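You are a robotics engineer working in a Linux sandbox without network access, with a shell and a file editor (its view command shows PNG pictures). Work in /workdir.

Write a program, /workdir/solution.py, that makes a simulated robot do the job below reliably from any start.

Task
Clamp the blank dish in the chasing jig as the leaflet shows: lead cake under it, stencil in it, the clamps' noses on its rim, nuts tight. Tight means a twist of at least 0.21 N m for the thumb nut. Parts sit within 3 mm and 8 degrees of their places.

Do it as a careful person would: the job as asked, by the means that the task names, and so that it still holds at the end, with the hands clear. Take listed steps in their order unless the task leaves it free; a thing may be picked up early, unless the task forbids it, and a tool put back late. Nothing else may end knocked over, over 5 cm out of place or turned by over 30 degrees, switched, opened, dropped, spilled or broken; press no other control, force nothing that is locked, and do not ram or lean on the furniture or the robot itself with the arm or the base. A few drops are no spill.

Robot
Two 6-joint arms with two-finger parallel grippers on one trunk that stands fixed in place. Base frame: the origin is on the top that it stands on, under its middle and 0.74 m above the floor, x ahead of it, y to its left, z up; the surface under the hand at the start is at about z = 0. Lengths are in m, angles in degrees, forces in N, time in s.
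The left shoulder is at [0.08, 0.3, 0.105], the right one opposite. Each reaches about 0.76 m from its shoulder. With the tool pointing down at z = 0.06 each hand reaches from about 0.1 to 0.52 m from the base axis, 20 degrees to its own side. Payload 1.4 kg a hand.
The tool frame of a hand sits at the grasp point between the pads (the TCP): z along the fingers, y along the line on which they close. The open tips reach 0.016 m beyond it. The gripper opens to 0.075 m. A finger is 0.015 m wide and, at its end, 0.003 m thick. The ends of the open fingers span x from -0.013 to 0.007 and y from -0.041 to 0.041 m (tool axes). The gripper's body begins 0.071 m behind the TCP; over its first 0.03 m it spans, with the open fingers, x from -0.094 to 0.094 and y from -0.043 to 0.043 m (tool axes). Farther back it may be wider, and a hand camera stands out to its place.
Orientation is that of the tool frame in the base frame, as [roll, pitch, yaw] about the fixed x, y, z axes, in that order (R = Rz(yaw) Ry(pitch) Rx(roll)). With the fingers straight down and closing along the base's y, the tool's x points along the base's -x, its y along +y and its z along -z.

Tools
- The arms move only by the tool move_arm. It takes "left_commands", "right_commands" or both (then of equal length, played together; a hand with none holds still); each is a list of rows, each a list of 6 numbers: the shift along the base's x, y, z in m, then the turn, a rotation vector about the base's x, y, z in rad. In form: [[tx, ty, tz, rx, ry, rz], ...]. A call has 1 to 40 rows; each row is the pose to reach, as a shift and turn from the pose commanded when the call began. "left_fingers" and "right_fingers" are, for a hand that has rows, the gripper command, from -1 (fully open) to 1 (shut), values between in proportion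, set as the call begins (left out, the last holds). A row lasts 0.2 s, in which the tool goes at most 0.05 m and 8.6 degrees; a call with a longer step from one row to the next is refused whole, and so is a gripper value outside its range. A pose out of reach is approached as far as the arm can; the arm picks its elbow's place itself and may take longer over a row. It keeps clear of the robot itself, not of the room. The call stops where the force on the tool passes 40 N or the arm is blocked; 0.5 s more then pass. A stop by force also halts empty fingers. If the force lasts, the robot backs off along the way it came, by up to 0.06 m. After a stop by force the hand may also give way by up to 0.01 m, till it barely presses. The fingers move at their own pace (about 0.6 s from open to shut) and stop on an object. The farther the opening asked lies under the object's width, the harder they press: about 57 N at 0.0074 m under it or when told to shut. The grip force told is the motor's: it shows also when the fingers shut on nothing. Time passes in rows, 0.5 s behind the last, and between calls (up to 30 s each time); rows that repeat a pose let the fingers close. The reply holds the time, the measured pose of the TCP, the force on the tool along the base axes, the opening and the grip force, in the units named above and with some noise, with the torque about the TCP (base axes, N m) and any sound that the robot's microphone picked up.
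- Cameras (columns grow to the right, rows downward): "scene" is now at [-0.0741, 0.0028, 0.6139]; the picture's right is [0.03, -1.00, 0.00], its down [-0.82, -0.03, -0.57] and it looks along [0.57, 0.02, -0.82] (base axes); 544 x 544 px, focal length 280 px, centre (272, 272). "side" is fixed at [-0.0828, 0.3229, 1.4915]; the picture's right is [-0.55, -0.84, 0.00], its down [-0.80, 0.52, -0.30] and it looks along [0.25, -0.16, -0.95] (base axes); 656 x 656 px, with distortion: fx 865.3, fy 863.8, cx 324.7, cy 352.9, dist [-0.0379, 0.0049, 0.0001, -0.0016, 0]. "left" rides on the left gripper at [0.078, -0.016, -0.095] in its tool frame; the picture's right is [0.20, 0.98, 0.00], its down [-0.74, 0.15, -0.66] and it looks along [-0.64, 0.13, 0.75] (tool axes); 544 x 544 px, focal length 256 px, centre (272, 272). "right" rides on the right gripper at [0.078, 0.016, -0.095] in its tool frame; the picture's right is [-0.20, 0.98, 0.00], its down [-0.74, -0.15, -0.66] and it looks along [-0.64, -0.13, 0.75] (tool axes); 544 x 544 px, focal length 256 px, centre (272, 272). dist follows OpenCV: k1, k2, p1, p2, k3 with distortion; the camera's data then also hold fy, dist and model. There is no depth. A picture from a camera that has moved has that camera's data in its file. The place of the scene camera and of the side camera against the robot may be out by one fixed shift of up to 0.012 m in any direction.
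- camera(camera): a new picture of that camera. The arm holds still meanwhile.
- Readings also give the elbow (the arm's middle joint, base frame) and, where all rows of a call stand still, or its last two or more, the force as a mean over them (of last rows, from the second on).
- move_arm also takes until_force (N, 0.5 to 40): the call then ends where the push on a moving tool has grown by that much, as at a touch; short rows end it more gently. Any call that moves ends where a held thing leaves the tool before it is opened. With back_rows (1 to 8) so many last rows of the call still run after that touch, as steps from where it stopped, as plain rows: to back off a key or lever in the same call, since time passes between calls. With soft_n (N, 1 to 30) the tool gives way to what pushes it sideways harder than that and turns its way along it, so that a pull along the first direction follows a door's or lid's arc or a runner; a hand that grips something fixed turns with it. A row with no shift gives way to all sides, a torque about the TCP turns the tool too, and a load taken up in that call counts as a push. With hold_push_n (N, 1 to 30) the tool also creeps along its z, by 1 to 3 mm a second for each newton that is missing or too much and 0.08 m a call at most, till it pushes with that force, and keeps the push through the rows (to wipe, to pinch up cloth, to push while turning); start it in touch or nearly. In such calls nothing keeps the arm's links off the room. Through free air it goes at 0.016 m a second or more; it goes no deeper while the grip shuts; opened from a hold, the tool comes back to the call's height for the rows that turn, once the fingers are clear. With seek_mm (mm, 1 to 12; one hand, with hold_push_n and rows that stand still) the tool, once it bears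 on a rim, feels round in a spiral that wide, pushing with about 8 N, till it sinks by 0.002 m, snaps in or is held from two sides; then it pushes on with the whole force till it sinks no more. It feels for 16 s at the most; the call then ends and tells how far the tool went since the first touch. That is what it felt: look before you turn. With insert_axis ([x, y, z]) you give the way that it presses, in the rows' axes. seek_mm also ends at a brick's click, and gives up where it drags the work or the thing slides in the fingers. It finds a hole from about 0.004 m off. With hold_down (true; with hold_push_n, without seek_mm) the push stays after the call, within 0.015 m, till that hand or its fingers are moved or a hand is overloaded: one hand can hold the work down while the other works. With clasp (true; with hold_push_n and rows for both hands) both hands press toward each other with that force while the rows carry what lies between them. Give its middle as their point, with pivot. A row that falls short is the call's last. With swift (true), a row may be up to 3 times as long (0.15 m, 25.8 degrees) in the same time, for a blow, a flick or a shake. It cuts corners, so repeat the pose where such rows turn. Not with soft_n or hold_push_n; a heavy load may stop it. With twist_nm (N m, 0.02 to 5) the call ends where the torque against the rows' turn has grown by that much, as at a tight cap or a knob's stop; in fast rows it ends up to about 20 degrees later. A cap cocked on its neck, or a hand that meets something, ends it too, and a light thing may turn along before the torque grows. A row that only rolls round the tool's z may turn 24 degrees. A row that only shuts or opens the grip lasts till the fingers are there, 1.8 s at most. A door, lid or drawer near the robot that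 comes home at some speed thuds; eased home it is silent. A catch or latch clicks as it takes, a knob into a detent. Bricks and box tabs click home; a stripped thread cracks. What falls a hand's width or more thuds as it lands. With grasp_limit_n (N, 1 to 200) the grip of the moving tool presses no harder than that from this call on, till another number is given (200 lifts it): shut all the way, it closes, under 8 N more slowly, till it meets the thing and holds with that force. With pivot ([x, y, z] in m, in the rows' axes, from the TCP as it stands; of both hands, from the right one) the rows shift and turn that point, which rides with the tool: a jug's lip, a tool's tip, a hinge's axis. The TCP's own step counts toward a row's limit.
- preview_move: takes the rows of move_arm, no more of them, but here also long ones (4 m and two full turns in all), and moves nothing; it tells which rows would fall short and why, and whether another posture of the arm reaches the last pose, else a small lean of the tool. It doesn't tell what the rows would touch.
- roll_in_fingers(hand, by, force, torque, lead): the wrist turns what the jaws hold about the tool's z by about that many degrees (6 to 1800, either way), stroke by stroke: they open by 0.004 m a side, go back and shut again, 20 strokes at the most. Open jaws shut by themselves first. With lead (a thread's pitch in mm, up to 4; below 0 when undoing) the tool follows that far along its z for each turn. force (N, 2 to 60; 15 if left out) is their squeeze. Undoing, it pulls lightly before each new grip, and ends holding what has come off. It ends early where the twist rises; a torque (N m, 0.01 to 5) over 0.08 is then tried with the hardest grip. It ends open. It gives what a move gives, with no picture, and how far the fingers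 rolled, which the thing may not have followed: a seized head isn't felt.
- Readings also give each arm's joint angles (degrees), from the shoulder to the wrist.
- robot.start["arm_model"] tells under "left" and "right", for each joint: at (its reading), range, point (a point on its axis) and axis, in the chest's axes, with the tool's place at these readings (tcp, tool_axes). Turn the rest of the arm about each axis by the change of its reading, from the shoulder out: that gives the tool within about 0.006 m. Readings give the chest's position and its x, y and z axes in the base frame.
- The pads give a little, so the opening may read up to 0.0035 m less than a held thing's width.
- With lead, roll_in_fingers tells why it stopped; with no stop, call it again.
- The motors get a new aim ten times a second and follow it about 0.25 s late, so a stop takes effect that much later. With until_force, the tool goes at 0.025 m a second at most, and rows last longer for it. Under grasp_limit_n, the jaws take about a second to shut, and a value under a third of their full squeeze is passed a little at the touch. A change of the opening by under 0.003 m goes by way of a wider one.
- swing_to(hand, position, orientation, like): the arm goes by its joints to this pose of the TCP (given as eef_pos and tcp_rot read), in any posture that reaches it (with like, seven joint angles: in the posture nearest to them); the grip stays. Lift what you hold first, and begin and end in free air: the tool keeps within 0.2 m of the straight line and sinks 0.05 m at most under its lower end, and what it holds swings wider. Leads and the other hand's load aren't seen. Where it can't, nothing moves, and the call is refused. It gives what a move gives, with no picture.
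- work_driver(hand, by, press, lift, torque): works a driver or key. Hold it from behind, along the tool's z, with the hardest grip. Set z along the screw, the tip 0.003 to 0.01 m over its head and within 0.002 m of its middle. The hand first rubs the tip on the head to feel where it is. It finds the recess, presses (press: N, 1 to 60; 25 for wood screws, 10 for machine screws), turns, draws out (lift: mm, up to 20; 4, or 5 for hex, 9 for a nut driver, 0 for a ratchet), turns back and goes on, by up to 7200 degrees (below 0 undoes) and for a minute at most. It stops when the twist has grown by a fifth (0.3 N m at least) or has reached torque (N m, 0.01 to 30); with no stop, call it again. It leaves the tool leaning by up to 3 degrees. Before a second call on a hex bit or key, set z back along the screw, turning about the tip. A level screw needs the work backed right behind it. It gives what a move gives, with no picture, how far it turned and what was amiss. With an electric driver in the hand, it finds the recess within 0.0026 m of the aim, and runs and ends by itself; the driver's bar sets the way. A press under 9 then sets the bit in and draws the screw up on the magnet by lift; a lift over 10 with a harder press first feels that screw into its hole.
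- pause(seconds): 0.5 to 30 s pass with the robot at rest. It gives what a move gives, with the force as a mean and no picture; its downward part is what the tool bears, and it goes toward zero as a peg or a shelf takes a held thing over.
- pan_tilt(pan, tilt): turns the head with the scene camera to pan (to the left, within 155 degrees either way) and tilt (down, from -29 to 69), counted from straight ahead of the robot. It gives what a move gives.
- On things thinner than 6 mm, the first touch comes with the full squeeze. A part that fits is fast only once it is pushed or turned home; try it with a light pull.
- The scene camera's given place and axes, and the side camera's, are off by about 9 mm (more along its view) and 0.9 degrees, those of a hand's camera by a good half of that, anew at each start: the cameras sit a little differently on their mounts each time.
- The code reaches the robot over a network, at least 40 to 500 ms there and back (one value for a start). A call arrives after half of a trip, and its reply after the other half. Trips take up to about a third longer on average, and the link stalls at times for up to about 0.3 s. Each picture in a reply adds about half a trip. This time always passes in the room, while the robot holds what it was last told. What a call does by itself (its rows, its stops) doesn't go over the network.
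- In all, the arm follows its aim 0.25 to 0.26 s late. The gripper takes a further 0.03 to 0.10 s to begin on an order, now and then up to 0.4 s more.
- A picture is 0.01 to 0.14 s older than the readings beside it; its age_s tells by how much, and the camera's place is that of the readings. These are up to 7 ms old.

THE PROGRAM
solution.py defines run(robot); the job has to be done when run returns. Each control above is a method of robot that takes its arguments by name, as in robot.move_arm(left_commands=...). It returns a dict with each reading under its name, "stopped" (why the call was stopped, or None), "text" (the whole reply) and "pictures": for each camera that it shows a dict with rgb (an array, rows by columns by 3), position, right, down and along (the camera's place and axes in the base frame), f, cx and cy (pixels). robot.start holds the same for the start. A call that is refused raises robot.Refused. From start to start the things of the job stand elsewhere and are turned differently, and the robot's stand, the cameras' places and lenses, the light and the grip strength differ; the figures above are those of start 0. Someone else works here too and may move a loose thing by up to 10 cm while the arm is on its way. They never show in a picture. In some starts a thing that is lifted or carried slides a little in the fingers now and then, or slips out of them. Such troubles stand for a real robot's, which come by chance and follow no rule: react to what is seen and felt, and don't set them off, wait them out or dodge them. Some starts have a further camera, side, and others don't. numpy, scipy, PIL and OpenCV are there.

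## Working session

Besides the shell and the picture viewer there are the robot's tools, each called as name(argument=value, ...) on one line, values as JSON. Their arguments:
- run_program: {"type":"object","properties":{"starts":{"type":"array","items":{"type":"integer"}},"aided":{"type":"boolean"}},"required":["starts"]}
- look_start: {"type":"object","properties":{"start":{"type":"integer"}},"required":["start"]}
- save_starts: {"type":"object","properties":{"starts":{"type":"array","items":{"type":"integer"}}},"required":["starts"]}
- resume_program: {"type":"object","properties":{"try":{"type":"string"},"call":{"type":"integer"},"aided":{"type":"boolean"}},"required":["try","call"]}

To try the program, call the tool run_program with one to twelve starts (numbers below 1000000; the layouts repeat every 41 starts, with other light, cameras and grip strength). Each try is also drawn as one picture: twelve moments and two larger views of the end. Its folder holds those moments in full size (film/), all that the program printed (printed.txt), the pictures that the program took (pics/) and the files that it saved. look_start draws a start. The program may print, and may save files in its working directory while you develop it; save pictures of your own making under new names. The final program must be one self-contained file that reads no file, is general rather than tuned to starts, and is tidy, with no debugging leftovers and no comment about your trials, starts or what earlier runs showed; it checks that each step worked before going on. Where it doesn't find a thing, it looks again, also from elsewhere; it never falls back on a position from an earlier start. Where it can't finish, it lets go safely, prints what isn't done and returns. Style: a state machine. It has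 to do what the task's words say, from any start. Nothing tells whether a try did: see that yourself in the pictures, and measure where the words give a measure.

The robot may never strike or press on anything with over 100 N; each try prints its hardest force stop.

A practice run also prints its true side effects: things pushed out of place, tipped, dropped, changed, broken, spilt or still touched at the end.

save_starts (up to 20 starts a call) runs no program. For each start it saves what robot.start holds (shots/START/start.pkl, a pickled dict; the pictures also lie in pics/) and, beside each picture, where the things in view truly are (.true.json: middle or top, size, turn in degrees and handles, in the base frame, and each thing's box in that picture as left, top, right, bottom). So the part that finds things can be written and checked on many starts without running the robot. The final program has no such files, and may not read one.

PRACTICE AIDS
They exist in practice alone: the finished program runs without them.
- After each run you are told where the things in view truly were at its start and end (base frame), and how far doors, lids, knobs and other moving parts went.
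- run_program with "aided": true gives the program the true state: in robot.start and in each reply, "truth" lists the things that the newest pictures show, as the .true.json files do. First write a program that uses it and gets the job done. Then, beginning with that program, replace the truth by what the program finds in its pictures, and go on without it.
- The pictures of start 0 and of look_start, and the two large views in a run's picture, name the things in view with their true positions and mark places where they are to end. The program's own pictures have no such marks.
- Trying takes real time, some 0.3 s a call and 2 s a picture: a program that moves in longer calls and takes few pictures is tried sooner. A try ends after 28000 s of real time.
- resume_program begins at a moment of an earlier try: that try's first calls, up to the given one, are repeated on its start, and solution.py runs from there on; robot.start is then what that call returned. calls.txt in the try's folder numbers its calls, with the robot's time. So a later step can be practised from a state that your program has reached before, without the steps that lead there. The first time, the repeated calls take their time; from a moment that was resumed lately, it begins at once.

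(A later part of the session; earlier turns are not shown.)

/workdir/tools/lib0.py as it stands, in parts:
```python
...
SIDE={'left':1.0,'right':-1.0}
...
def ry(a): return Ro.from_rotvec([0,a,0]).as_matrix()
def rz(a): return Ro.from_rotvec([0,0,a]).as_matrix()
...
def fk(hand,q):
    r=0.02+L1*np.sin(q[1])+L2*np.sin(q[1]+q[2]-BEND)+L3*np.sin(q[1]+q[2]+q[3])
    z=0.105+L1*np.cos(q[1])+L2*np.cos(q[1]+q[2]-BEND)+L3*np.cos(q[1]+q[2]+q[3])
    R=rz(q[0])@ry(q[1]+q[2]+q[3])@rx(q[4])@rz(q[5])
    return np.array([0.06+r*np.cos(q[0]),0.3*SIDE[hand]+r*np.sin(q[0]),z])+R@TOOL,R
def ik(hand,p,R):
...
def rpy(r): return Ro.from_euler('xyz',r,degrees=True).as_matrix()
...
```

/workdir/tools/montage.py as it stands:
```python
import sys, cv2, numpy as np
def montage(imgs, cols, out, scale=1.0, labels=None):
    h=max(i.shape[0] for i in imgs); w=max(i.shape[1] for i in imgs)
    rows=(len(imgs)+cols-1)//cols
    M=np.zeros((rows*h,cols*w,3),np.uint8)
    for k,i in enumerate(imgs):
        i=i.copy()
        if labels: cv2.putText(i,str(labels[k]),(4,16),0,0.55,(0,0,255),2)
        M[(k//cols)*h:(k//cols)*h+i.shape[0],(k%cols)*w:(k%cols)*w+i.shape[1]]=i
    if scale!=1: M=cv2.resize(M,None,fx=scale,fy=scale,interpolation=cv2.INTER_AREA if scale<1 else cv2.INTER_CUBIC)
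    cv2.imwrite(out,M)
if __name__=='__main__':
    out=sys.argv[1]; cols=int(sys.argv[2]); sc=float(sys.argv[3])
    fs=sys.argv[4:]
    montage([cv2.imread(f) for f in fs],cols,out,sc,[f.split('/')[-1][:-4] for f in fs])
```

View /workdir/v/a.png

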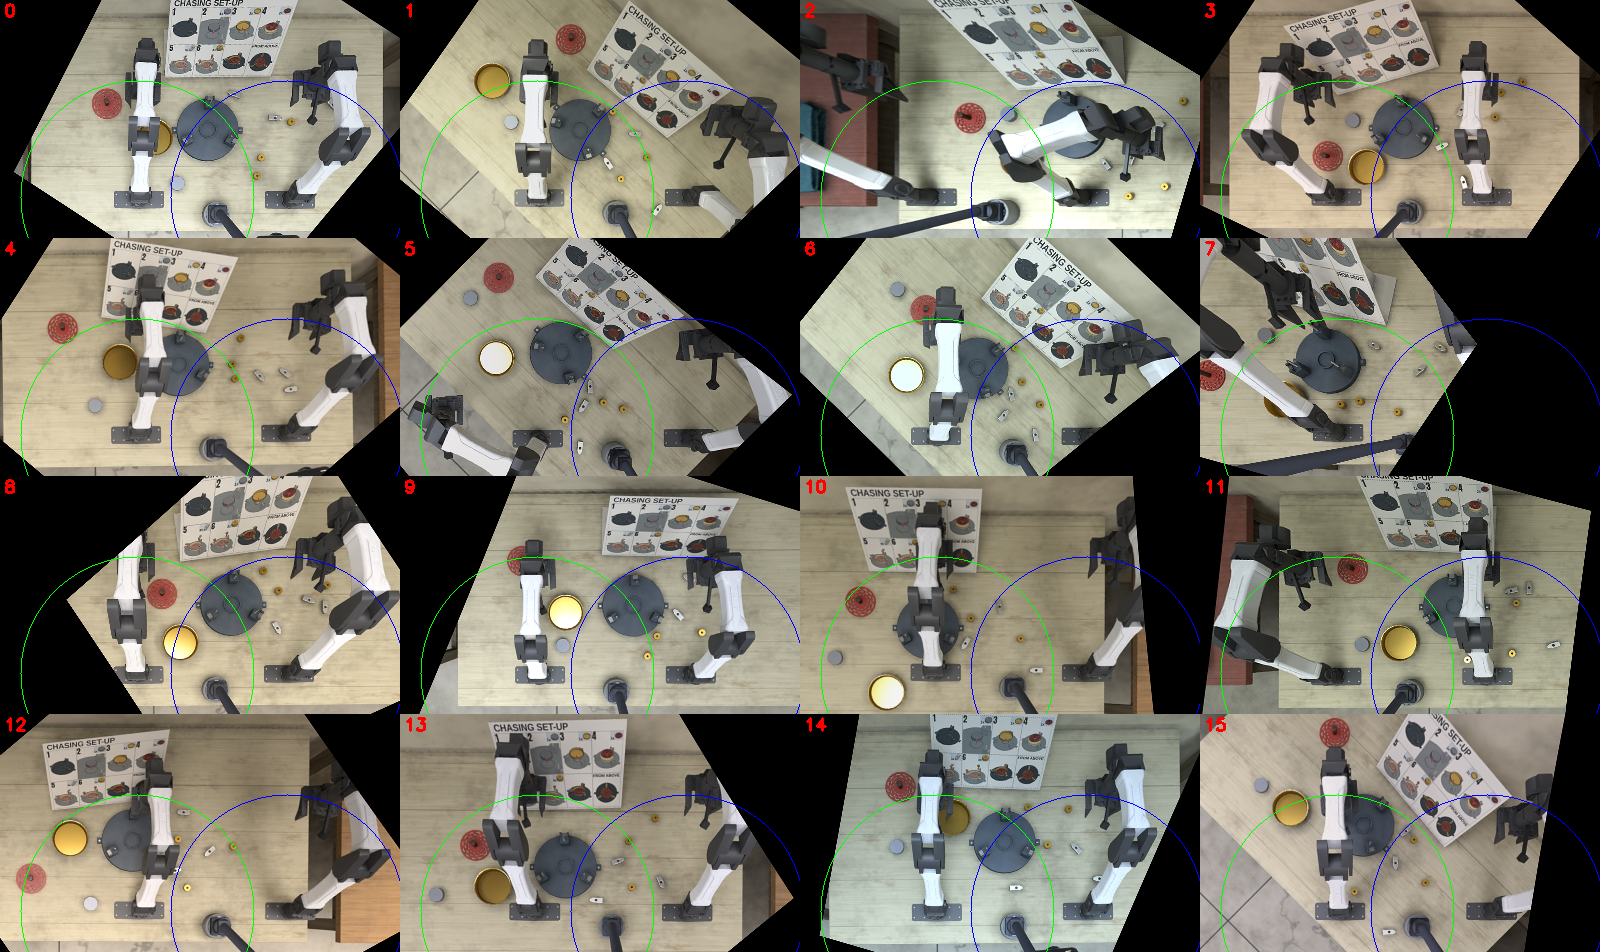

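```bash
cd /workdir; cat > tools/exp_common.py <<'E'
class Dev:
    def __init__(s,robot):
        s.r=robot; s.last=robot.start; s.log=[]; s.cmd={}
        for h in SIDE: s.cmd[h]=(np.array(s.last[h+'_eef_pos']),rpy(s.last[h+'_tcp_rot']))
        s.log.append(('start',{},robot.start))
    def call(s,name,tag='',**k):
        r=getattr(s.r,name)(**k); s.log.append((name+':'+tag,k,r))
        if 'left_eef_pos' in r: s.last=r
        return r
    def pose(s,h): return np.array(s.last[h+'_eef_pos']),rpy(s.last[h+'_tcp_rot'])
    def go(s,h,p,R,step=0.04,hold=1,tag='',**k):
        p0,R0=s.cmd[h]; d=np.asarray(p)-p0; w=Ro.from_matrix(R@R0.T).as_rotvec()
        n=max(1,int(np.ceil(max(np.linalg.norm(d)/step,np.linalg.norm(w)/0.14))))
        rows=[list(map(float,np.r_[d,w]*i/n)) for i in range(1,n+1)]; rows+=[rows[-1]]*hold
        r=s.call('move_arm',tag,**{h+'_commands':rows},**k); s.cmd[h]=(np.asarray(p,float),R)
        pm,Rm=s.pose(h)
        print(tag,h,'t',r['t'],'err mm',np.round((pm-p)*1e3,1),'deg',np.round(np.degrees(Ro.from_matrix(Rm@R.T).as_rotvec()),1),'F',r[h+'_contact_force'],'T',r[h+'_torque'],'w',r[h+'_gripper_width'],r[h+'_finger_force'],'stop',r['stopped'],list(r['pictures']))
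        return r
    def save(s): pickle.dump(s.log,open('log.pkl','wb'))
def down(yaw,tilt=0.0): return rz(np.radians(yaw))@ry(np.pi-np.radians(tilt))
E
cat > tools/e1.py <<'E'
def run(robot):
    d=Dev(robot)
    try:
        r=d.go('right',[0.36,-0.27,0.06],down(0),tag='parts'); print(r['text']); print(r.keys())
        r=d.call('camera','parts',camera='right'); print(r['text']); print(r.keys())
        d.go('right',[0.385,-0.237,0.03],down(0)); d.call('camera','clamp',camera='right')
        d.go('right',[0.385,-0.237,0.03],down(84)); d.call('camera','clamp',camera='right')
        d.go('right',[0.33,-0.2,0.15],down(40))
        for p,y in (([0.33,0.02,0.15],50),([0.33,0.02,0.08],50),([0.31,0.0,0.08],0),([0.31,0.0,0.08],100),([0.28,-0.05,0.08],50),([0.28,-0.05,0.08],120),([0.28,-0.05,0.08],-30)):
            d.go('right',p,down(y)); d.call('camera','jig',camera='right')
        d.go('right',[0.33,-0.2,0.2],down(0,20))
        d.go('right',[0.40,-0.1,0.22],down(10,25)); d.call('camera','leaf',camera='right')
        d.go('right',[0.45,-0.1,0.15],down(0,25)); d.call('camera','leaf',camera='right')
        d.go('right',[0.3,-0.3,0.2],down(0))
        d.go('left',[0.30,0.24,0.08],down(0)); d.call('camera','dish',camera='left')
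        d.go('left',[0.44,0.42,0.08],down(20)); d.call('camera','sten',camera='left')
        d.go('left',[0.3,0.2,0.15],down(-20))
        d.go('left',[0.13,0.14,0.1],down(-70)); d.call('camera','cake',camera='left')
        d.call('camera','scene',camera='scene')
    finally: d.save()
E
cat tools/lib0.py tools/exp_common.py tools/e1.py > solution.py
```

```text
(no output)
```

run_program(starts=[0], aided=true)

```text
start 0: the program ran to its end; ended at 53 s after 35 calls; force stops 0; side effects: none; picture: runs/004_start0/film.png
truly, at the start (base frame, m): lead cake middle [0.123, 0.148, 0.007], turned -20.0 degrees; blank dish middle [0.301, 0.239, 0.016], turned -6.0 degrees; scale stencil middle [0.441, 0.428, 0.018], turned 103.0 degrees; strap clamp middle [0.436, -0.465, 0.006], turned 40.0 degrees; strap clamp middle [0.478, -0.076, 0.006], turned -109.0 degrees; strap clamp middle [0.383, -0.237, 0.006], turned 84.0 degrees; thumb nut middle [0.226, -0.182, 0.008], turned -37.0 degrees; thumb nut middle [0.153, -0.165, 0.008], turned -178.0 degrees; thumb nut middle [0.367, -0.3, 0.008], turned 92.0 degrees; jig leaflet middle [0.642, -0.009, 0.133], turned -89.0 degrees
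truly, at the end (base frame, m): lead cake middle [0.123, 0.148, 0.007], turned -20.0 degrees; blank dish middle [0.301, 0.239, 0.016], turned -6.0 degrees; scale stencil middle [0.441, 0.428, 0.018], turned 103.0 degrees; strap clamp middle [0.436, -0.465, 0.006], turned 40.0 degrees; strap clamp middle [0.478, -0.076, 0.006], turned -109.0 degrees; strap clamp middle [0.383, -0.237, 0.006], turned 84.0 degrees; thumb nut middle [0.226, -0.182, 0.008], turned -37.0 degrees; thumb nut middle [0.153, -0.165, 0.008], turned -178.0 degrees; thumb nut middle [0.367, -0.3, 0.008], turned 92.0 degrees
es', 'right_elbow', "right joints allow a turn about the tool's z of", 'chest position', 'chest axes', 'head pan, tilt', 'truth', 'pictures'])
taken
dict_keys(['stopped', 'text', 'taken', 'truth', 'pictures'])
 right t 3.4 err mm [-5.9 -3.   3.1] deg [0.5 0.9 0.5] F [-6.2, -1.7, -1.3] T [0.02, 0.04, 0.08] w 0.0751 0.0 stop None []
 right t 7.1 err mm [-1.  -0.6 -5.1] deg [-0.   1.6 -1.3] F [8.1, 1.6, -1.2] T [-0.01, 0.1, -0.05] w 0.0751 0.0 stop None []
 right t 9.8 err mm [ 0.7 -0.5 -8.4] deg [0.2 1.2 0.6] F [-0.4, -1.6, -3.7] T [0.08, -0.02, 0.08] w 0.0751 0.1 stop None []
 right t 11.5 err mm [ -2.5 -98.    0.9] deg [ 1.3 -0.6 -3.7] F [-7.7, -6.5, -4.8] T [0.12, -0.02, 0.08] w 0.0751 0.0 stop None []
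 right t 13.4 err mm [ -12.  -104.3   21.9] deg [ 0.2  0.9 -4. ] F [4.7, 3.1, 13.8] T [0.28, 0.26, 0.06] w 0.075 0.0 stop None []
 right t 16.5 err mm [-17.8 -94.4  18.8] deg [ 2.   2.8 -1.9] F [1.3, 3.3, 12.4] T [0.44, -0.12, 0.2] w 0.075 0.1 stop None []
 right t 20.6 err mm [ 19.3 -67.8  22.5] deg [ 9.3 -5.5 -6.1] F [3.4, 5.8, 12.8] T [0.18, 0.27, -0.24] w 0.0749 0.1 stop None []
 right t 23.5 err mm [ -1.7 -94.8  -3.6] deg [ 0.2  0.8 -3.1] F [4.0, 3.6, 1.8] T [0.0, 0.08, 0.08] w 0.0751 0.0 stop None []
 right t 27.0 err mm [ -0.9 -98.9  -2.5] deg [ 0.   1.  -5.8] F [5.7, 3.0, 0.8] T [-0.01, 0.05, -0.07] w 0.0751 0.1 stop None []
 right t 32.3 err mm [ -2.5 -94.7  -3. ] deg [-0.1  0.9 -3.1] F [5.1, 4.5, 2.0] T [0.06, 0.06, 0.05] w 0.0751 0.1 stop None []
 right t 34.8 err mm [  0.1 -97.5  -6.2] deg [ 1.1  0.3 -5.5] F [-1.5, 0.8, -4.0] T [-0.06, -0.1, -0.1] w 0.0751 0.1 stop None []
 right t 36.7 err mm [  -8.5 -100.4   -1.9] deg [ 2.   0.9 -3.3] F [-5.9, -1.5, -5.9] T [0.0, 0.09, 0.1] w 0.0751 0.0 stop None []
 right t 38.9 err mm [ -6.  -94.    5.4] deg [ 2.3 -0.4 -2.5] F [1.6, 1.5, 3.6] T [-0.02, 0.11, 0.08] w 0.0751 0.2 stop None []
 right t 41.7 err mm [ 20.2 -72.5 -18.3] deg [-0.2 -2.3 -5.5] F [-0.2, 1.0, -3.4] T [-0.07, -0.13, -0.05] w 0.0751 0.1 stop None []
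 left t 43.3 err mm [-4.6 -1.1 -1. ] deg [-0.5  1.7 -0.6] F [7.3, 0.2, 1.1] T [-0.07, 0.1, -0.1] w 0.0748 0.1 stop None []
 left t 46.2 err mm [ 0.8 -2.3  4.1] deg [ 0.1 -1.5  0.6] F [-10.9, -3.5, -3.7] T [-0.01, -0.09, 0.08] w 0.0748 0.1 stop None []
 left t 49.1 err mm [ 5.7 -5.5 -2.3] deg [-0.9 -0.3 -0.5] F [7.2, -3.0, 2.6] T [-0.1, -0.07, -0.04] w 0.0748 0.1 stop None []
 left t 51.6 err mm [-1.8 -0.9  0.9] deg [0.9 1.1 0.3] F [2.6, -5.4, 3.1] T [0.05, 0.1, 0.04] w 0.0748 0.0 stop None []
```

```bash
cd /workdir; ls runs/004_start0 runs/004_start0/*/; cat runs/004_start0/calls.txt | cut -c1-200 | head -20; head -c 2500 runs/004_start0/printed.txt; python3 - <<'E'
import pickle
L=pickle.load(open('runs/004_start0/log.pkl','rb'))
for n,k,r in L[7:13]:
    print(n, [x for x in r['text'].split('\n') if not x.startswith('left') and not x.startswith('chest')])
E
```

```text
runs/004_start0:
calls.txt
film
film.png
log.pkl
pics
printed.txt
solution.py

runs/004_start0/film/:
00_0s.png
01_7s.png
02_13s.png
03_21s.png
04_27s.png
05_32s.png
06_32s.png
07_39s.png
08_46s.png
09_52s.png
10_53s.png
11_53s.png

runs/004_start0/pics/:
000_left.json
000_left.png
000_right.json
000_right.png
000_scene.json
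000_scene.png
000_side.json
000_side.png
002_right.json
002_right.png
004_right.json
004_right.png
007_right.json
007_right.png
010_right.json
010_right.png
013_right.json
013_right.png
015_right.json
015_right.png
018_right.json
018_right.png
020_right.json
020_right.png
023_right.json
023_right.png
026_right.json
026_right.png
029_right.json
029_right.png
032_right.json
032_right.png
035_left.json
035_left.png
038_left.json
038_left.png
042_left.json
042_left.png
043_scene.json
043_scene.png
1 1.4 s move_arm
2 1.7 s camera
3 3.4 s move_arm
4 3.7 s camera
5 7.1 s move_arm
6 7.4 s camera
7 9.8 s move_arm
8 11.5 s move_arm
9 11.8 s camera
10 13.4 s move_arm
11 13.7 s camera
12 16.5 s move_arm
13 16.8 s camera
14 20.6 s move_arm
15 20.9 s camera
16 23.5 s move_arm
17 23.9 s camera
18 27.0 s move_arm
19 27.3 s camera
20 32.3 s move_arm
parts right t 1.4 err mm [-2.8 -0.3 -2.3] deg [0.5 2.  0.5] F [8.1, -0.5, -0.3] T [0.04, 0.06, 0.05] w 0.0751 0.0 stop None []
t: 1.4
left_eef_pos: [0.3978, 0.2935, 0.1038]
left_tcp_rot: [-179.2, -0.5, -179.7]
left_contact_force: [0.8, -0.5, 1.0]
left_torque: [-0.02, 0.04, 0.0]
left_gripper_width: 0.0748
left_finger_force: 0.1
left_joint angles: [0.6, 25.1, 0.0, 78.8, 76.6, 89.2, 0.9]
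left_elbow: [0.1924, 0.2977, 0.3432]
right_eef_pos: [0.3572, -0.2703, 0.0577]
right_tcp_rot: [179.5, -2.0, -179.5]
right_contact_force: [8.1, -0.5, -0.3]
right_torque: [0.04, 0.06, 0.05]
right_gripper_width: 0.0751
right_finger_force: 0.0
right_joint angles: [4.7, 18.8, 0.0, 98.3, 64.8, 89.3, 4.2]
right_elbow: [0.1659, -0.29, 0.3565]
right joints allow a turn about the tool's z of: [120.0, -130.0]
chest position: [0.0001, -0.0001, 0.1051]
chest axes: [[1.0, 0.0, 0.0], [0.0, 1.0, 0.0], [0.0, 0.0, 1.0]]
head pan, tilt: [1.9, 55.2]
dict_keys(['stopped', 'text', 't', 'left_eef_pos', 'left_tcp_rot', 'left_contact_force', 'left_torque', 'left_gripper_width', 'left_finger_force', 'left_joint angles', 'left_elbow', 'right_eef_pos', 'right_tcp_rot', 'right_contact_force', 'right_torque', 'right_gripper_width', 'right_finger_force', 'right_joint angles', 'right_elbow', "right joints allow a turn about the tool's z of", 'chest position', 'chest axes', 'head pan, tilt', 'truth', 'pictures'])
taken
dict_keys(['stopped', 'text', 'taken', 'truth', 'pictures'])
 right t 3.4 err mm [-5.9 -3.   3.1] deg [0.5 0.9 0.5] F [-6.2, -1.7, -1.3] T [0.02, 0.04, 0.08] w 0.0751 0.0 stop None []
 right t 7.1 err mm [-1.  -0.6 -5.1] deg [-0.   1.6 -1.3] F [8.1, 1.6, -1.2] T [-0.01, 0.1, -0.05] w 0.0751 0.0 stop None []
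 right t 9.8 err mm [ 0.7 -0.5 -8.4] deg [0.2 1.2 0.6] F [-0.4, -1.6, -3.7] T [0.08, -0.02, 0.08] w 0.0751 0.1 stop None []
 right t 11.5 err mm [ -2.5 -98.    0.9] deg [ 1.3 -0.6 -3.7] F [-7.7, -6.5, -4.8] T [0.12, -0.02, 0.08] w 0.0751 0.0 stop None []
 right t 13.4 err mm [ -12.  -104.3   21.9] deg [ 0.2  0.9 -4. ] F [4.7, 3.1, 13.8] T [0.28, 0.26, 0.06] w 0.075 0.0 stop None []
 right t 16.5 err mm [-17.8 -94.4  18.8] deg [ 2.   2.8 -1.9] F [1.3, 3.3, 12.4] T [0.44, -0.12, 0.2] w 0.075 0.1 stop None []
 right t 20.6 err mm [ 19.3 -67.8  22.5] deg [ 9.3 -5.5 -6.1] F [3.4, 5.8, 12.8] T [0.18, 0.27, -0.24] w 0.0749 0.1 stop None []
 right t 23.5 err mm [ -1.7 -94.8  -3.6] deg [ 0.2  0.8 -3.1] F [4.0, 3.6, 1.8] T [0.0, 0.08, 0.08] w 0.0751 0.0 stop None []
 right t 27.0 err mm [ -0.9 -98.9  move_arm: ['t: 9.8', 'right_eef_pos: [0.3307, -0.2005, 0.1416]', 'right_tcp_rot: [179.1, -0.8, -139.4]', 'right_contact_force: [-0.4, -1.6, -3.7]', 'right_torque: [0.08, -0.02, 0.08]', 'right_gripper_width: 0.0751', 'right_finger_force: 0.1', 'right_joint angles: [22.5, 13.8, 0.0, 85.4, 81.8, 89.4, -18.1]', 'right_elbow: [0.1332, -0.2684, 0.3601]', "right joints allow a turn about the tool's z of: [140.0, -100.0]", 'head pan, tilt: [1.9, 55.2]']
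move_arm: ['t: 11.5', 'right_eef_pos: [0.3275, -0.078, 0.1509]', 'right_tcp_rot: [179.6, 1.4, -133.7]', 'right_contact_force: [-7.7, -6.5, -4.8]', 'right_torque: [0.12, -0.02, 0.08]', 'right_gripper_width: 0.0751', 'right_finger_force: 0.0', 'right_joint angles: [40.2, 26.8, 0.0, 65.2, 86.7, 89.4, -6.1]', 'right_elbow: [0.165, -0.2109, 0.3387]', 'right hand out of reach, approached as far as the arm can: row 4 (row 4: joint 4 at its end (1 is at the shoulder); short by 0.024 m and 1.0 degrees)', "right joints allow a turn about the tool's z of: [130.0, -110.0]", 'head pan, tilt: [1.9, 55.2]']
camera:jig ['taken']
move_arm: ['t: 13.4', 'right_eef_pos: [0.318, -0.0843, 0.1019]', 'right_tcp_rot: [179.2, -0.5, -134.0]', 'right_contact_force: [4.7, 3.1, 13.8]', 'right_torque: [0.28, 0.26, 0.06]', 'right_gripper_width: 0.075', 'right_finger_force: 0.0', 'right_joint angles: [40.3, 24.7, 0.0, 79.8, 76.1, 89.3, -5.7]', 'right_elbow: [0.1602, -0.2178, 0.3457]', "right joints allow a turn about the tool's z of: [130.0, -110.0]", 'head pan, tilt: [1.9, 55.2]']
camera:jig ['taken']
move_arm: ['t: 16.5', 'right_eef_pos: [0.2922, -0.0944, 0.0988]', 'right_tcp_rot: [178.0, -2.8, 178.1]', 'right_contact_force: [1.3, 3.3, 12.4]', 'right_torque: [0.44, -0.12, 0.2]', 'right_gripper_width: 0.075', 'right_finger_force: 0.1', 'right_joint angles: [34.9, 16.8, 0.0, 91.8, 72.4, 86.8, 36.8]', 'right_elbow: [0.1367, -0.2431, 0.358]', "right joints allow a turn about the tool's z of: [80.0, -160.0]", 'head pan, tilt: [1.9, 55.2]']
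```

```bash
cd /workdir; P=runs/004_start0/pics; python3 tools/montage.py v/a.png 3 1.0 $P/004_right.png $P/007_right.png $P/010_right.png $P/013_right.png $P/015_right.png $P/020_right.png; python3 tools/montage.py v/b.png 3 1.0 $P/029_right.png $P/032_right.png $P/035_left.png $P/038_left.png $P/042_left.png $P/043_scene.png
```

```text
(no output)
```

View /workdir/v/a.png

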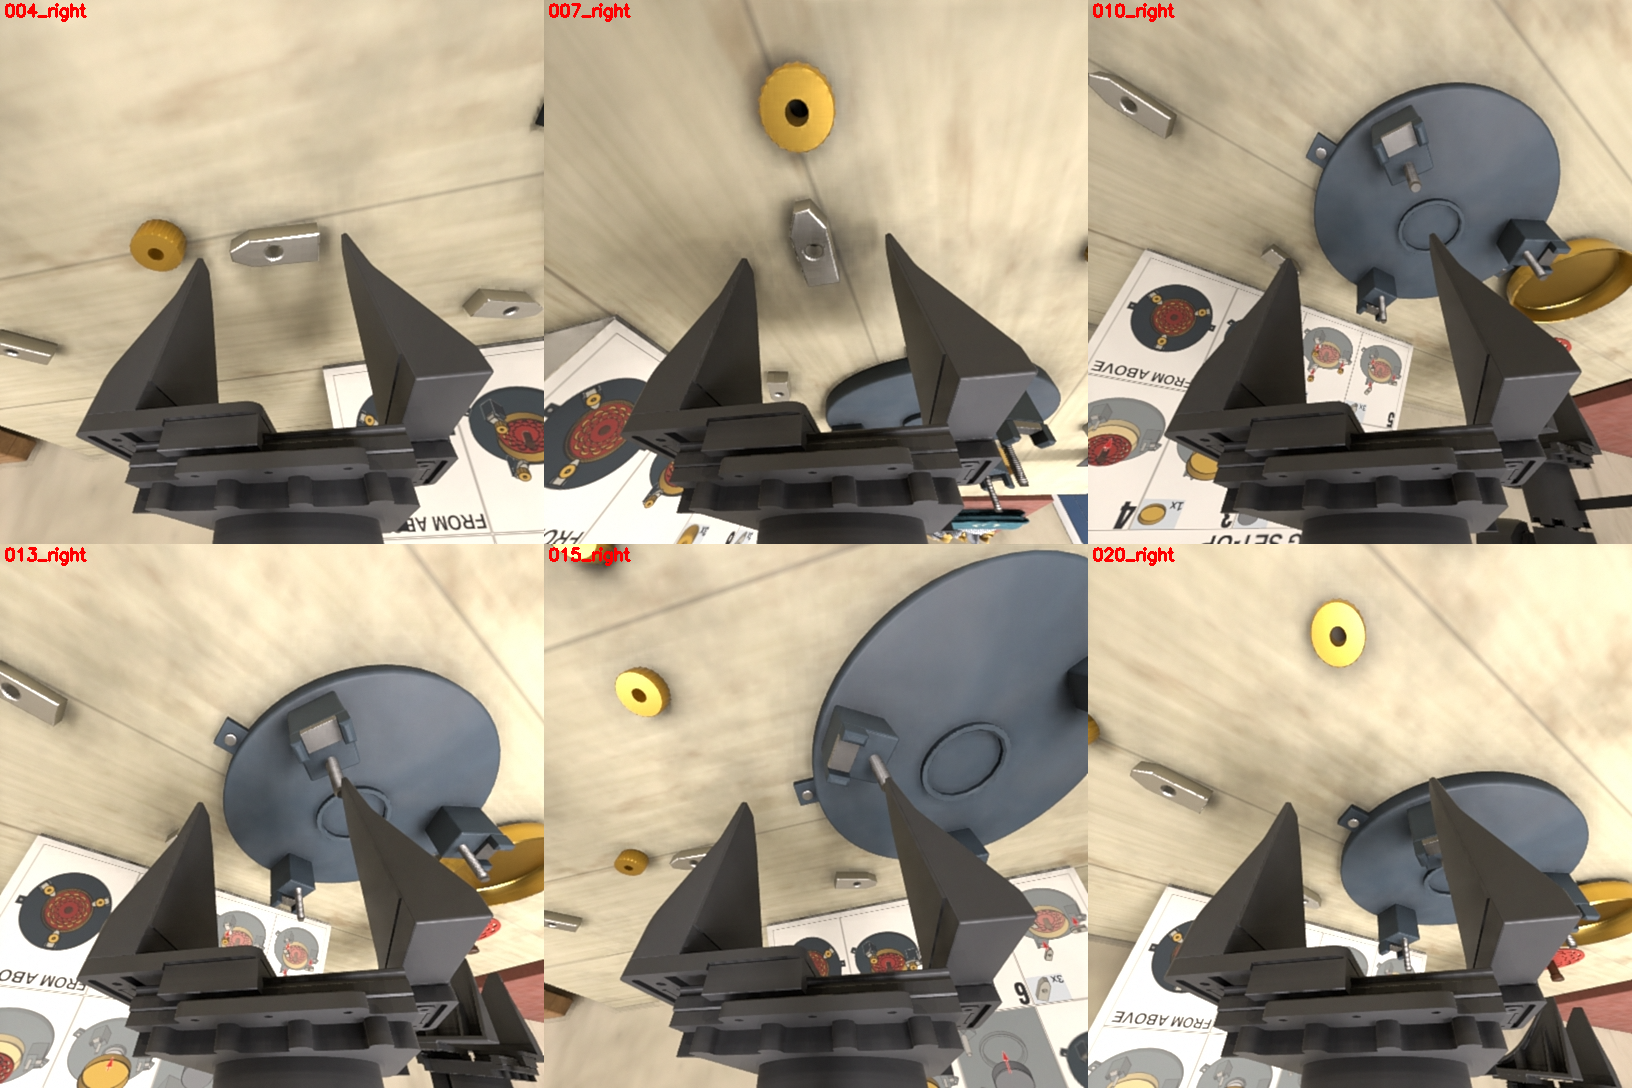

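View /workdir/v/b.png

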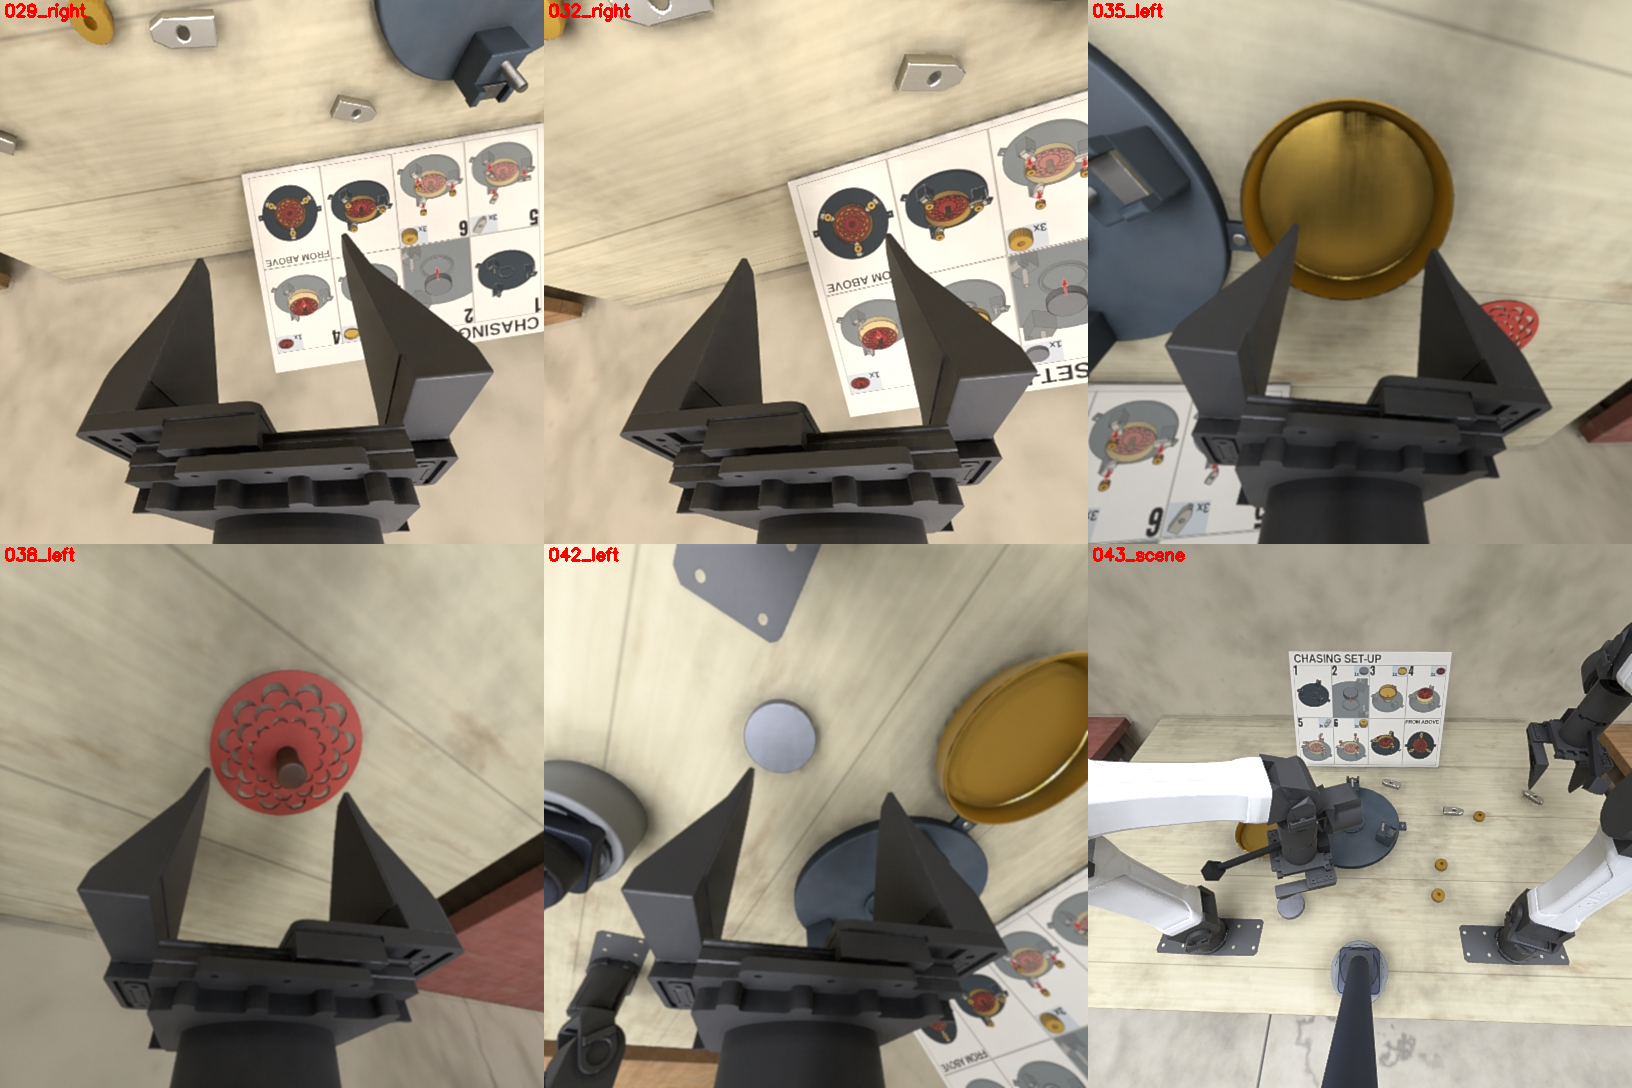

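```bash
cd /workdir; cat >> tools/lib0.py <<'E'
def jac(hand,q):
    p,R=fk(hand,q); J=np.zeros((6,6))
    for i in range(6):
        d=np.zeros(6); d[i]=1e-6; p2,R2=fk(hand,q+d)
        J[:3,i]=(p2-p)/1e-6; J[3:,i]=Ro.from_matrix(R2@R.T).as_rotvec()/1e-6
    return J
QLO=np.radians([-148,-88,2,-88,-88,-118]); QHI=np.radians([148,118,175,88,88,118])
def okq(q,m=2.0): return q is not None and np.all(q>QLO+np.radians(m)) and np.all(q<QHI-np.radians(m))
E
python3 - <<'E'
import sys; sys.path.insert(0,'tools')
from lib0 import *
np.set_printoptions(precision=2,suppress=True,linewidth=200)
L=pickle.load(open('runs/004_start0/log.pkl','rb'))
s=L[0][2]
cmd={h:(np.array(s[h+'_eef_pos']),rpy(s[h+'_tcp_rot'])) for h in SIDE}
n=0
for nm,k,r in L[1:]:
    if not nm.startswith('move'): continue
    h='left' if 'left_commands' in k else 'right'
    row=np.array(k[h+'_commands'][-1]); p,R=cmd[h]; cmd[h]=(p+row[:3],Ro.from_rotvec(row[3:]).as_matrix()@R)
    n+=1
    if h=='right' and n>4: continue
    q=ik(h,np.array(r[h+'_eef_pos']),rpy(r[h+'_tcp_rot'])); qc=ik(h,*cmd[h])
    tau=jac(h,q).T@np.r_[r[h+'_contact_force'],r[h+'_torque']]
    print(h,'q',np.degrees(q),'dq',np.degrees(qc-q),'tau',tau)
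E
```

```text
right q [ 4.73 18.86 98.31 64.78 -0.65  4.22] dq [ 0.26 -1.34  0.86 -1.48  0.65  0.76] tau [-0.34 -0.24 -2.27 -1.88  0.15 -0.08]
right q [ 9.16 24.59 95.85 60.38 -0.63  8.66] dq [ 0.53  0.75 -0.53 -1.03  0.63  1.03] tau [-0.09  0.89  2.28  1.51  0.1  -0.15]
right q [ 17.6   21.23 102.5   57.81  -0.49 -65.11] dq [ 0.35 -1.66  1.01 -0.89  0.49 -0.95] tau [-0.04 -0.19 -2.32 -1.9   0.09 -0.3 ]
right q [ 22.54  13.78  85.47  81.79  -0.61 -18.06] dq [ 0.36 -0.87 -0.99  0.82  0.61  0.96] tau [-0.31  0.91  0.93  0.02  0.11 -0.13]
left q [-11.95   5.52 109.65  66.4    0.82 -11.34] dq [ 0.02 -0.61  0.11 -1.07 -0.82 -0.59] tau [ 0.39 -0.35 -2.18 -1.56 -0.18  0.11]
left q [17.64 38.6  61.97 78.02  0.33 -2.96] dq [ 0.13  1.66 -1.6   1.36 -0.33  0.73] tau [ 0.03  1.56  3.31  2.54  0.03 -0.05]
left q [-22.49   8.16  90.58  80.64   0.68  -1.99] dq [ 0.25 -1.02  0.74  0.91 -0.68 -0.25] tau [-0.02 -0.41 -2.35 -1.87  0.08  0.03]
left q [-67.08 -10.29 119.64  71.89   0.64   2.62] dq [-0.02 -1.19  0.94 -0.97 -0.64  0.28] tau [ 0.09 -0.42 -2.12 -1.2   0.02 -0.02]
```

```bash
cd /workdir; cat > tools/exp_common.py <<'E'
np.set_printoptions(precision=2,suppress=True,linewidth=200)
class Dev:
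    def __init__(s,robot):
        s.r=robot; s.last=robot.start; s.log=[]; s.qc={}
        for h in SIDE: s.qc[h]=s.q(h)
        s.log.append(('start',{},robot.start,dict(s.qc),robot.start))
    def call(s,name,tag='',**k):
        r=getattr(s.r,name)(**k)
        if 'left_eef_pos' in r or 'right_eef_pos' in r: s.last=r
        s.log.append((name+':'+tag,k,r,dict(s.qc),{a:b for a,b in s.last.items() if a!='pictures'}))
        return r
    def pose(s,h): return np.array(s.last[h+'_eef_pos']),rpy(s.last[h+'_tcp_rot'])
    def q(s,h): return ik(h,*s.pose(h))
    def path(s,h,qs,hold=1,tag='',quiet=False,**k):
        p0,R0=fk(h,s.qc[h]); rows=[]; qa=s.qc[h]
        for qb in qs:
            n=1
            while True:
                P=[fk(h,qa+(qb-qa)*i/n) for i in range(n+1)]
                if all(np.linalg.norm(a[0]-b[0])<0.04 and Ro.from_matrix(a[1]@b[1].T).magnitude()<0.14 for a,b in zip(P,P[1:])): break
                n+=1
            rows+=[list(map(float,np.r_[p-p0,Ro.from_matrix(R@R0.T).as_rotvec()])) for p,R in P[1:]]; qa=qb
        rows+=[rows[-1]]*hold
        s.qc[h]=qa
        r=s.call('move_arm',tag,**{h+'_commands':rows},**k)
        pm,Rm=s.pose(h); p,R=fk(h,qa)
        if not quiet: print(tag,h,'t',r['t'],'err mm',(pm-p)*1e3,'dq',np.degrees(qa-s.q(h)),'F',r[h+'_contact_force'],'T',r[h+'_torque'],'w',r[h+'_gripper_width'],r[h+'_finger_force'],'stop',r['stopped'],'REACH' if 'out of reach' in r['text'] else '')
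        return r
    def go(s,h,p,R,**k):
        q=ik(h,p,R)
        if not okq(q): print('unreachable',h,p,None if q is None else np.degrees(q)); return None
        return s.path(h,[q],**k)
    def save(s): pickle.dump(s.log,open('log.pkl','wb'))
def down(yaw,tilt=0.0): return rz(np.radians(yaw))@ry(np.pi-np.radians(tilt))
E
cat > tools/e2.py <<'E'
def run(robot):
    d=Dev(robot)
    try:
        r=robot.preview_move(right_commands=[[0,0,0,0,0,0],[0.5,0,0,0,0,0]]); print(r)
        J=np.array([0.33,0.02,0])
        for h in ('right','left'):
            sg=-SIDE[h]
            base=np.array([0.06,0.3*SIDE[h],0]); az=np.degrees(np.arctan2(*(J-base)[1::-1])); u=(J-base)/np.linalg.norm(J-base); v=np.array([-u[1],u[0],0])
            d.go(h,[0.3,0.25*SIDE[h],0.16],down(az/2,10))
            views=[(0,0,0.14,0,10),(0,0,0.13,40,5),(0,0,0.13,80,0),(0,0,0.13,110,0),(-0.03,0,0.13,0,0),(0,0,0.13,-40,5),(0,0,0.13,-80,0),(0,0,0.13,-110,0),(-0.03,0,0.13,0,0),
                   (0.05,0,0.16,0,25),(0.0,0,0.2,0,20),(0.03,0.06,0.14,10,20),(0.03,-0.06,0.14,-10,20),(-0.08,0.0,0.13,0,0),(-0.1,0.0,0.13,0,25),(-0.12,0,0.15,0,-10),(-0.06,0.06,0.13,40,0),(-0.06,-0.06,0.13,-40,0),(0.06,0,0.125,0,25),(0.1,0,0.125,0,35),(-0.02,0,0.13,0,0)]
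            for a,b,z,y,t in views:
                if d.go(h,J+a*u+b*v+[0,0,z],down(az+y,t)): d.call('camera','jig',camera=h)
            if h=='right':
                q0=d.qc[h].copy()
                for k,a in enumerate(list(np.arange(0.5,3.1,0.5))+list(np.arange(2.5,-3.1,-0.5))+list(np.arange(-2.5,0.1,0.5))):
                    d.path(h,[q0+np.radians(a)*np.array([1,1,-1,-0.8,1,1])],tag='st%.1f'%a); d.call('camera','stair',camera=h)
            d.go(h,[0.3,0.25*SIDE[h],0.16],down(az/2,10))
            d.go(h,[0.25,0.45*SIDE[h],0.16],down(-az,10))
        d.call('camera','scene',camera='scene'); d.call('camera','side',camera='side')
        d.go('right',[0.38,-0.1,0.25],down(70,80)); d.go('left',[0.36,0.14,0.22],down(-70,45))
        d.call('camera','scene',camera='scene'); d.call('camera','side',camera='side'); d.call('camera','other',camera='left'); d.call('camera','other',camera='right')
    finally: d.save()
E
cat tools/lib0.py tools/exp_common.py tools/e2.py > solution.py
```

```text
(no output)
```

run_program(starts=[0], aided=true)

```text
start 0: the program ran to its end; ended at 166 s after 127 calls; force stops 0; side effects: none; picture: runs/005_start0/film.png
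truly, at the start (base frame, m): lead cake middle [0.123, 0.148, 0.007], turned -20.0 degrees; blank dish middle [0.301, 0.239, 0.016], turned -6.0 degrees; scale stencil middle [0.441, 0.428, 0.018], turned 103.0 degrees; strap clamp middle [0.436, -0.465, 0.006], turned 40.0 degrees; strap clamp middle [0.478, -0.076, 0.006], turned -109.0 degrees; strap clamp middle [0.383, -0.237, 0.006], turned 84.0 degrees; thumb nut middle [0.226, -0.182, 0.008], turned -37.0 degrees; thumb nut middle [0.153, -0.165, 0.008], turned -178.0 degrees; thumb nut middle [0.367, -0.3, 0.008], turned 92.0 degrees; jig leaflet middle [0.642, -0.009, 0.133], turned -89.0 degrees
truly, at the end (base frame, m): lead cake middle [0.123, 0.148, 0.007], turned -20.0 degrees; blank dish middle [0.301, 0.239, 0.016], turned -6.0 degrees; scale stencil middle [0.441, 0.428, 0.018], turned 103.0 degrees; strap clamp middle [0.436, -0.465, 0.006], turned 40.0 degrees; strap clamp middle [0.478, -0.076, 0.006], turned -109.0 degrees; strap clamp middle [0.383, -0.237, 0.006], turned 84.0 degrees; thumb nut middle [0.226, -0.182, 0.008], turned -37.0 degrees; thumb nut middle [0.153, -0.165, 0.008], turned -178.0 degrees; thumb nut middle [0.367, -0.3, 0.008], turned 92.0 degrees; jig leaflet middle [0.642, -0.009, 0.133], turned -89.0 degrees

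 left t 118.0 err mm [-1.   1.  -7.2] dq [-0.24 -1.39  0.5  -0.69 -0.67  0.98] F [6.2, -8.1, 4.1] T [0.06, 0.14, 0.08] w 0.0748 0.0 stop None 
 left t 122.3 err mm [-0.68 -3.7   2.1 ] dq [ 0.33  0.64 -0.31  0.85 -0.62 -1.12] F [-8.1, 8.0, -5.9] T [-0.17, -0.03, -0.09] w 0.0748 0.1 stop None 
 left t 124.6 err mm [-0.71 -0.71 -7.6 ] dq [ 0.14 -1.91  1.5  -1.59 -0.1  -0.48] F [7.1, -8.3, 4.7] T [0.08, 0.07, -0.06] w 0.0748 0.1 stop None 
 left t 126.6 err mm [ 1.6 -3.2 -9.8] dq [ 0.09 -0.58 -1.47  1.55 -0.29 -0.53] F [-1.4, 0.0, -3.4] T [-0.07, -0.07, -0.02] w 0.0748 0.1 stop None 
 left t 128.8 err mm [-4.71  1.75  9.5 ] dq [-0.02  1.07  0.6  -1.46 -0.76 -0.73] F [-1.6, 2.0, -0.1] T [0.04, 0.14, -0.12] w 0.0748 0.1 stop None 
 left t 131.2 err mm [-1.23  3.14  3.1 ] dq [-0.05  0.5   0.01 -0.71  0.34  0.65] F [2.2, -3.9, 3.2] T [0.1, 0.03, 0.1] w 0.0748 0.1 stop None 
 left t 133.6 err mm [ 1.23 -7.09 -5.4 ] dq [ 0.49 -1.14  0.32  1.01 -0.6  -0.56] F [3.7, -4.5, 0.6] T [-0.14, 0.01, -0.05] w 0.0748 0.0 stop None 
 left t 136.0 err mm [-2.19 -0.48  0.2 ] dq [ 0.51 -0.93  1.12 -1.49  0.26  0.14] F [2.5, -4.7, 2.9] T [0.07, 0.11, -0.02] w 0.0748 0.0 stop None 
unreachable left [0.25 0.11 0.15] [-46.04  18.3   80.15  91.55  -0.     0.  ]
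 left t 138.8 err mm [-0.84 -1.74  1.1 ] dq [ 0.26  0.67 -0.59  0.76 -0.38 -1.  ] F [-7.2, 4.4, -3.7] T [-0.09, -0.05, -0.03] w 0.0748 0.1 stop None 
 left t 142.4 err mm [ 2.54 -2.94  2.8 ] dq [-0.52 -0.18  1.08  0.01 -0.66  0.63] F [2.1, -1.9, 2.1] T [-0.04, 0.05, 0.08] w 0.0748 0.0 stop None 
 left t 145.3 err mm [-5.55  7.19  4.  ] dq [-0.08  0.91 -0.13 -1.98 -0.12 -0.95] F [-6.5, 6.5, -3.0] T [0.09, 0.08, -0.04] w 0.0748 0.1 stop None 
 left t 147.3 err mm [-1.01  2.38  8.1 ] dq [-0.01  0.63  0.88 -1.41  0.1  -0.71] F [1.8, -1.8, 3.7] T [0.12, 0.01, -0.03] w 0.0748 0.1 stop None 
unreachable left [0.32 0.03 0.13] [-46.04  33.23  60.37  86.4    0.     0.  ]
 left t 150.9 err mm [ 6.8 -3.   0.7] dq [ 0.78 -0.81  0.89  0.79  0.94  1.01] F [5.2, -2.4, 3.4] T [0.01, -0.12, 0.11] w 0.0748 0.1 stop None 
 left t 153.7 err mm [ 4.5  1.9 -1.5] dq [ 0.06 -0.55  0.15  0.87 -0.62 -0.97] F [4.9, 2.8, 3.3] T [0.04, -0.07, -0.08] w 0.0748 0.1 stop None 
 right t 159.4 err mm [ 5.4 -2.2 -1.9] dq [ 0.29 -1.17  1.56 -2.03 -0.85 -0.19] F [5.1, -1.0, 3.0] T [-0.02, 0.15, -0.12] w 0.0751 0.1 stop None 
 left t 163.7 err mm [-6.9  7.5 -5.1] dq [-0.48  1.   -1.35 -1.05  1.07  0.75] F [-7.0, 1.8, -6.1] T [0.12, 0.1, 0.12] w 0.0748 0.0 stop None
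```

```bash
cd /workdir; head -1 runs/005_start0/printed.txt | cut -c1-900; grep '^st' runs/005_start0/printed.txt | awk -F'F' '{print $1}' | sed 's/err mm.*dq/dq/'; python3 - <<'E'
import sys; sys.path.insert(0,'tools')
from lib0 import *
from montage import montage
L=pickle.load(open('runs/005_start0/log.pkl','rb'))
ims=[];lab=[]
for i,(n,k,r,qc,last) in enumerate(L):
    if n=='camera:jig': ims.append(list(r['pictures'].values())[0]['rgb'][...,::-1]); lab.append(i)
print(len(ims))
montage(ims[:12],4,'v/a.png',0.75,lab[:12])
ims=[list(r['pictures'].values())[0]['rgb'][...,::-1] for n,k,r,qc,last in L[-4:]]
montage(ims,2,'v/b.png',1.0)
E
```

```text
{'stopped': None, 'text': 'right hand would fall short: row 2 (row 2: joint 4 at its end (1 is at the shoulder); short by 0.457 m and 0.0 degrees; no clear posture reaches the last pose from here)', 'right hand would fall short': 'row 2 (row 2: joint 4 at its end (1 is at the shoulder); short by 0.457 m and 0.0 degrees; no clear posture reaches the last pose from here)', 'truth': [{'name': 'lead cake', 'centre': [0.123, 0.148, 0.007], 'size': [0.056, 0.056, 0.014], 'yaw': -20.0, 'tilt': 0, 'foot_top_z': [0.0, 0.014]}, {'name': 'blank dish', 'centre': [0.301, 0.239, 0.016], 'size': [0.14, 0.138, 0.031], 'yaw': -6.0, 'tilt': 0, 'foot_top_z': [0.0, 0.031]}, {'name': 'scale stencil', 'centre': [0.441, 0.428, 0.018], 'size': [0.121, 0.121, 0.036], 'yaw': 103.0, 'tilt': 0, 'foot_top_z': [0.0, 0.036]}, {'name': 'strap clamp', 'centre': [0.436, -0.465, 0.006], 'size': [0.051, 0.02, 0.012], 'yaw'
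st0.5 right t 45.3 dq [ 0.37  0.95  0.49 -1.44  0.69 -0.22] 
st1.0 right t 47.2 dq [ 0.28  1.5  -0.21 -1.19  0.53  0.22] 
st1.5 right t 49.0 dq [ 0.28  1.32 -0.49 -1.24  0.56  0.47] 
st2.0 right t 50.8 dq [ 0.44  1.31 -0.86 -1.06  0.84  0.54] 
st2.5 right t 52.5 dq [ 0.43  1.31 -0.94 -1.2   0.85  0.8 ] 
st3.0 right t 54.2 dq [ 0.26  1.37 -1.02 -1.22  0.42  0.6 ] 
st2.5 right t 56.1 dq [-0.01  0.87 -0.51 -0.72  0.04  0.13] 
st2.0 right t 57.9 dq [-0.41  0.34  0.08 -0.39 -0.56 -0.37] 
st1.5 right t 59.6 dq [-0.35 -0.18  0.61 -0.07 -0.49 -0.5 ] 
st1.0 right t 61.4 dq [-0.37 -0.67  0.93  0.32 -0.64 -0.54] 
st0.5 right t 63.1 dq [-0.43 -1.11  0.57  0.82 -0.66 -0.7 ] 
st0.0 right t 64.8 dq [-0.36 -1.61  0.95  0.66 -0.86 -0.66] 
st-0.5 right t 66.6 dq [-0.25 -1.89  0.68  0.91 -0.59 -0.33] 
st-1.0 right t 68.4 dq [-0.16 -1.96  0.96  0.7  -0.31 -0.42] 
st-1.5 right t 70.2 dq [-0.48 -1.82  0.61  0.81 -0.71 -0.6 ] 
st-2.0 right t 72.0 dq [-0.35 -1.7   0.28  1.3  -0.62 -0.66] 
st-2.5 right t 73.9 dq [-0.34 -1.86  0.73  0.59 -0.71 -0.63] 
st-3.0 right t 75.7 dq [-0.33 -1.59  0.32  1.1  -0.64 -0.7 ] 
st-2.5 right t 77.6 dq [ 0.03 -1.09 -0.19  0.52 -0.12 -0.15] 
st-2.0 right t 79.4 dq [ 0.31 -0.52 -0.77  0.23  0.23  0.26] 
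st-1.5 right t 81.2 dq [ 0.58 -0.08 -1.07 -0.31  0.71  0.72] 
st-1.0 right t 83.0 dq [ 0.4   0.48 -1.57 -0.65  0.7   0.73] 
st-0.5 right t 84.7 dq [ 0.52  0.97 -1.46 -0.63  1.07  0.82] 
st0.0 right t 86.5 dq [ 0.21  1.2  -0.95 -0.96  0.43  0.63] 
32
```

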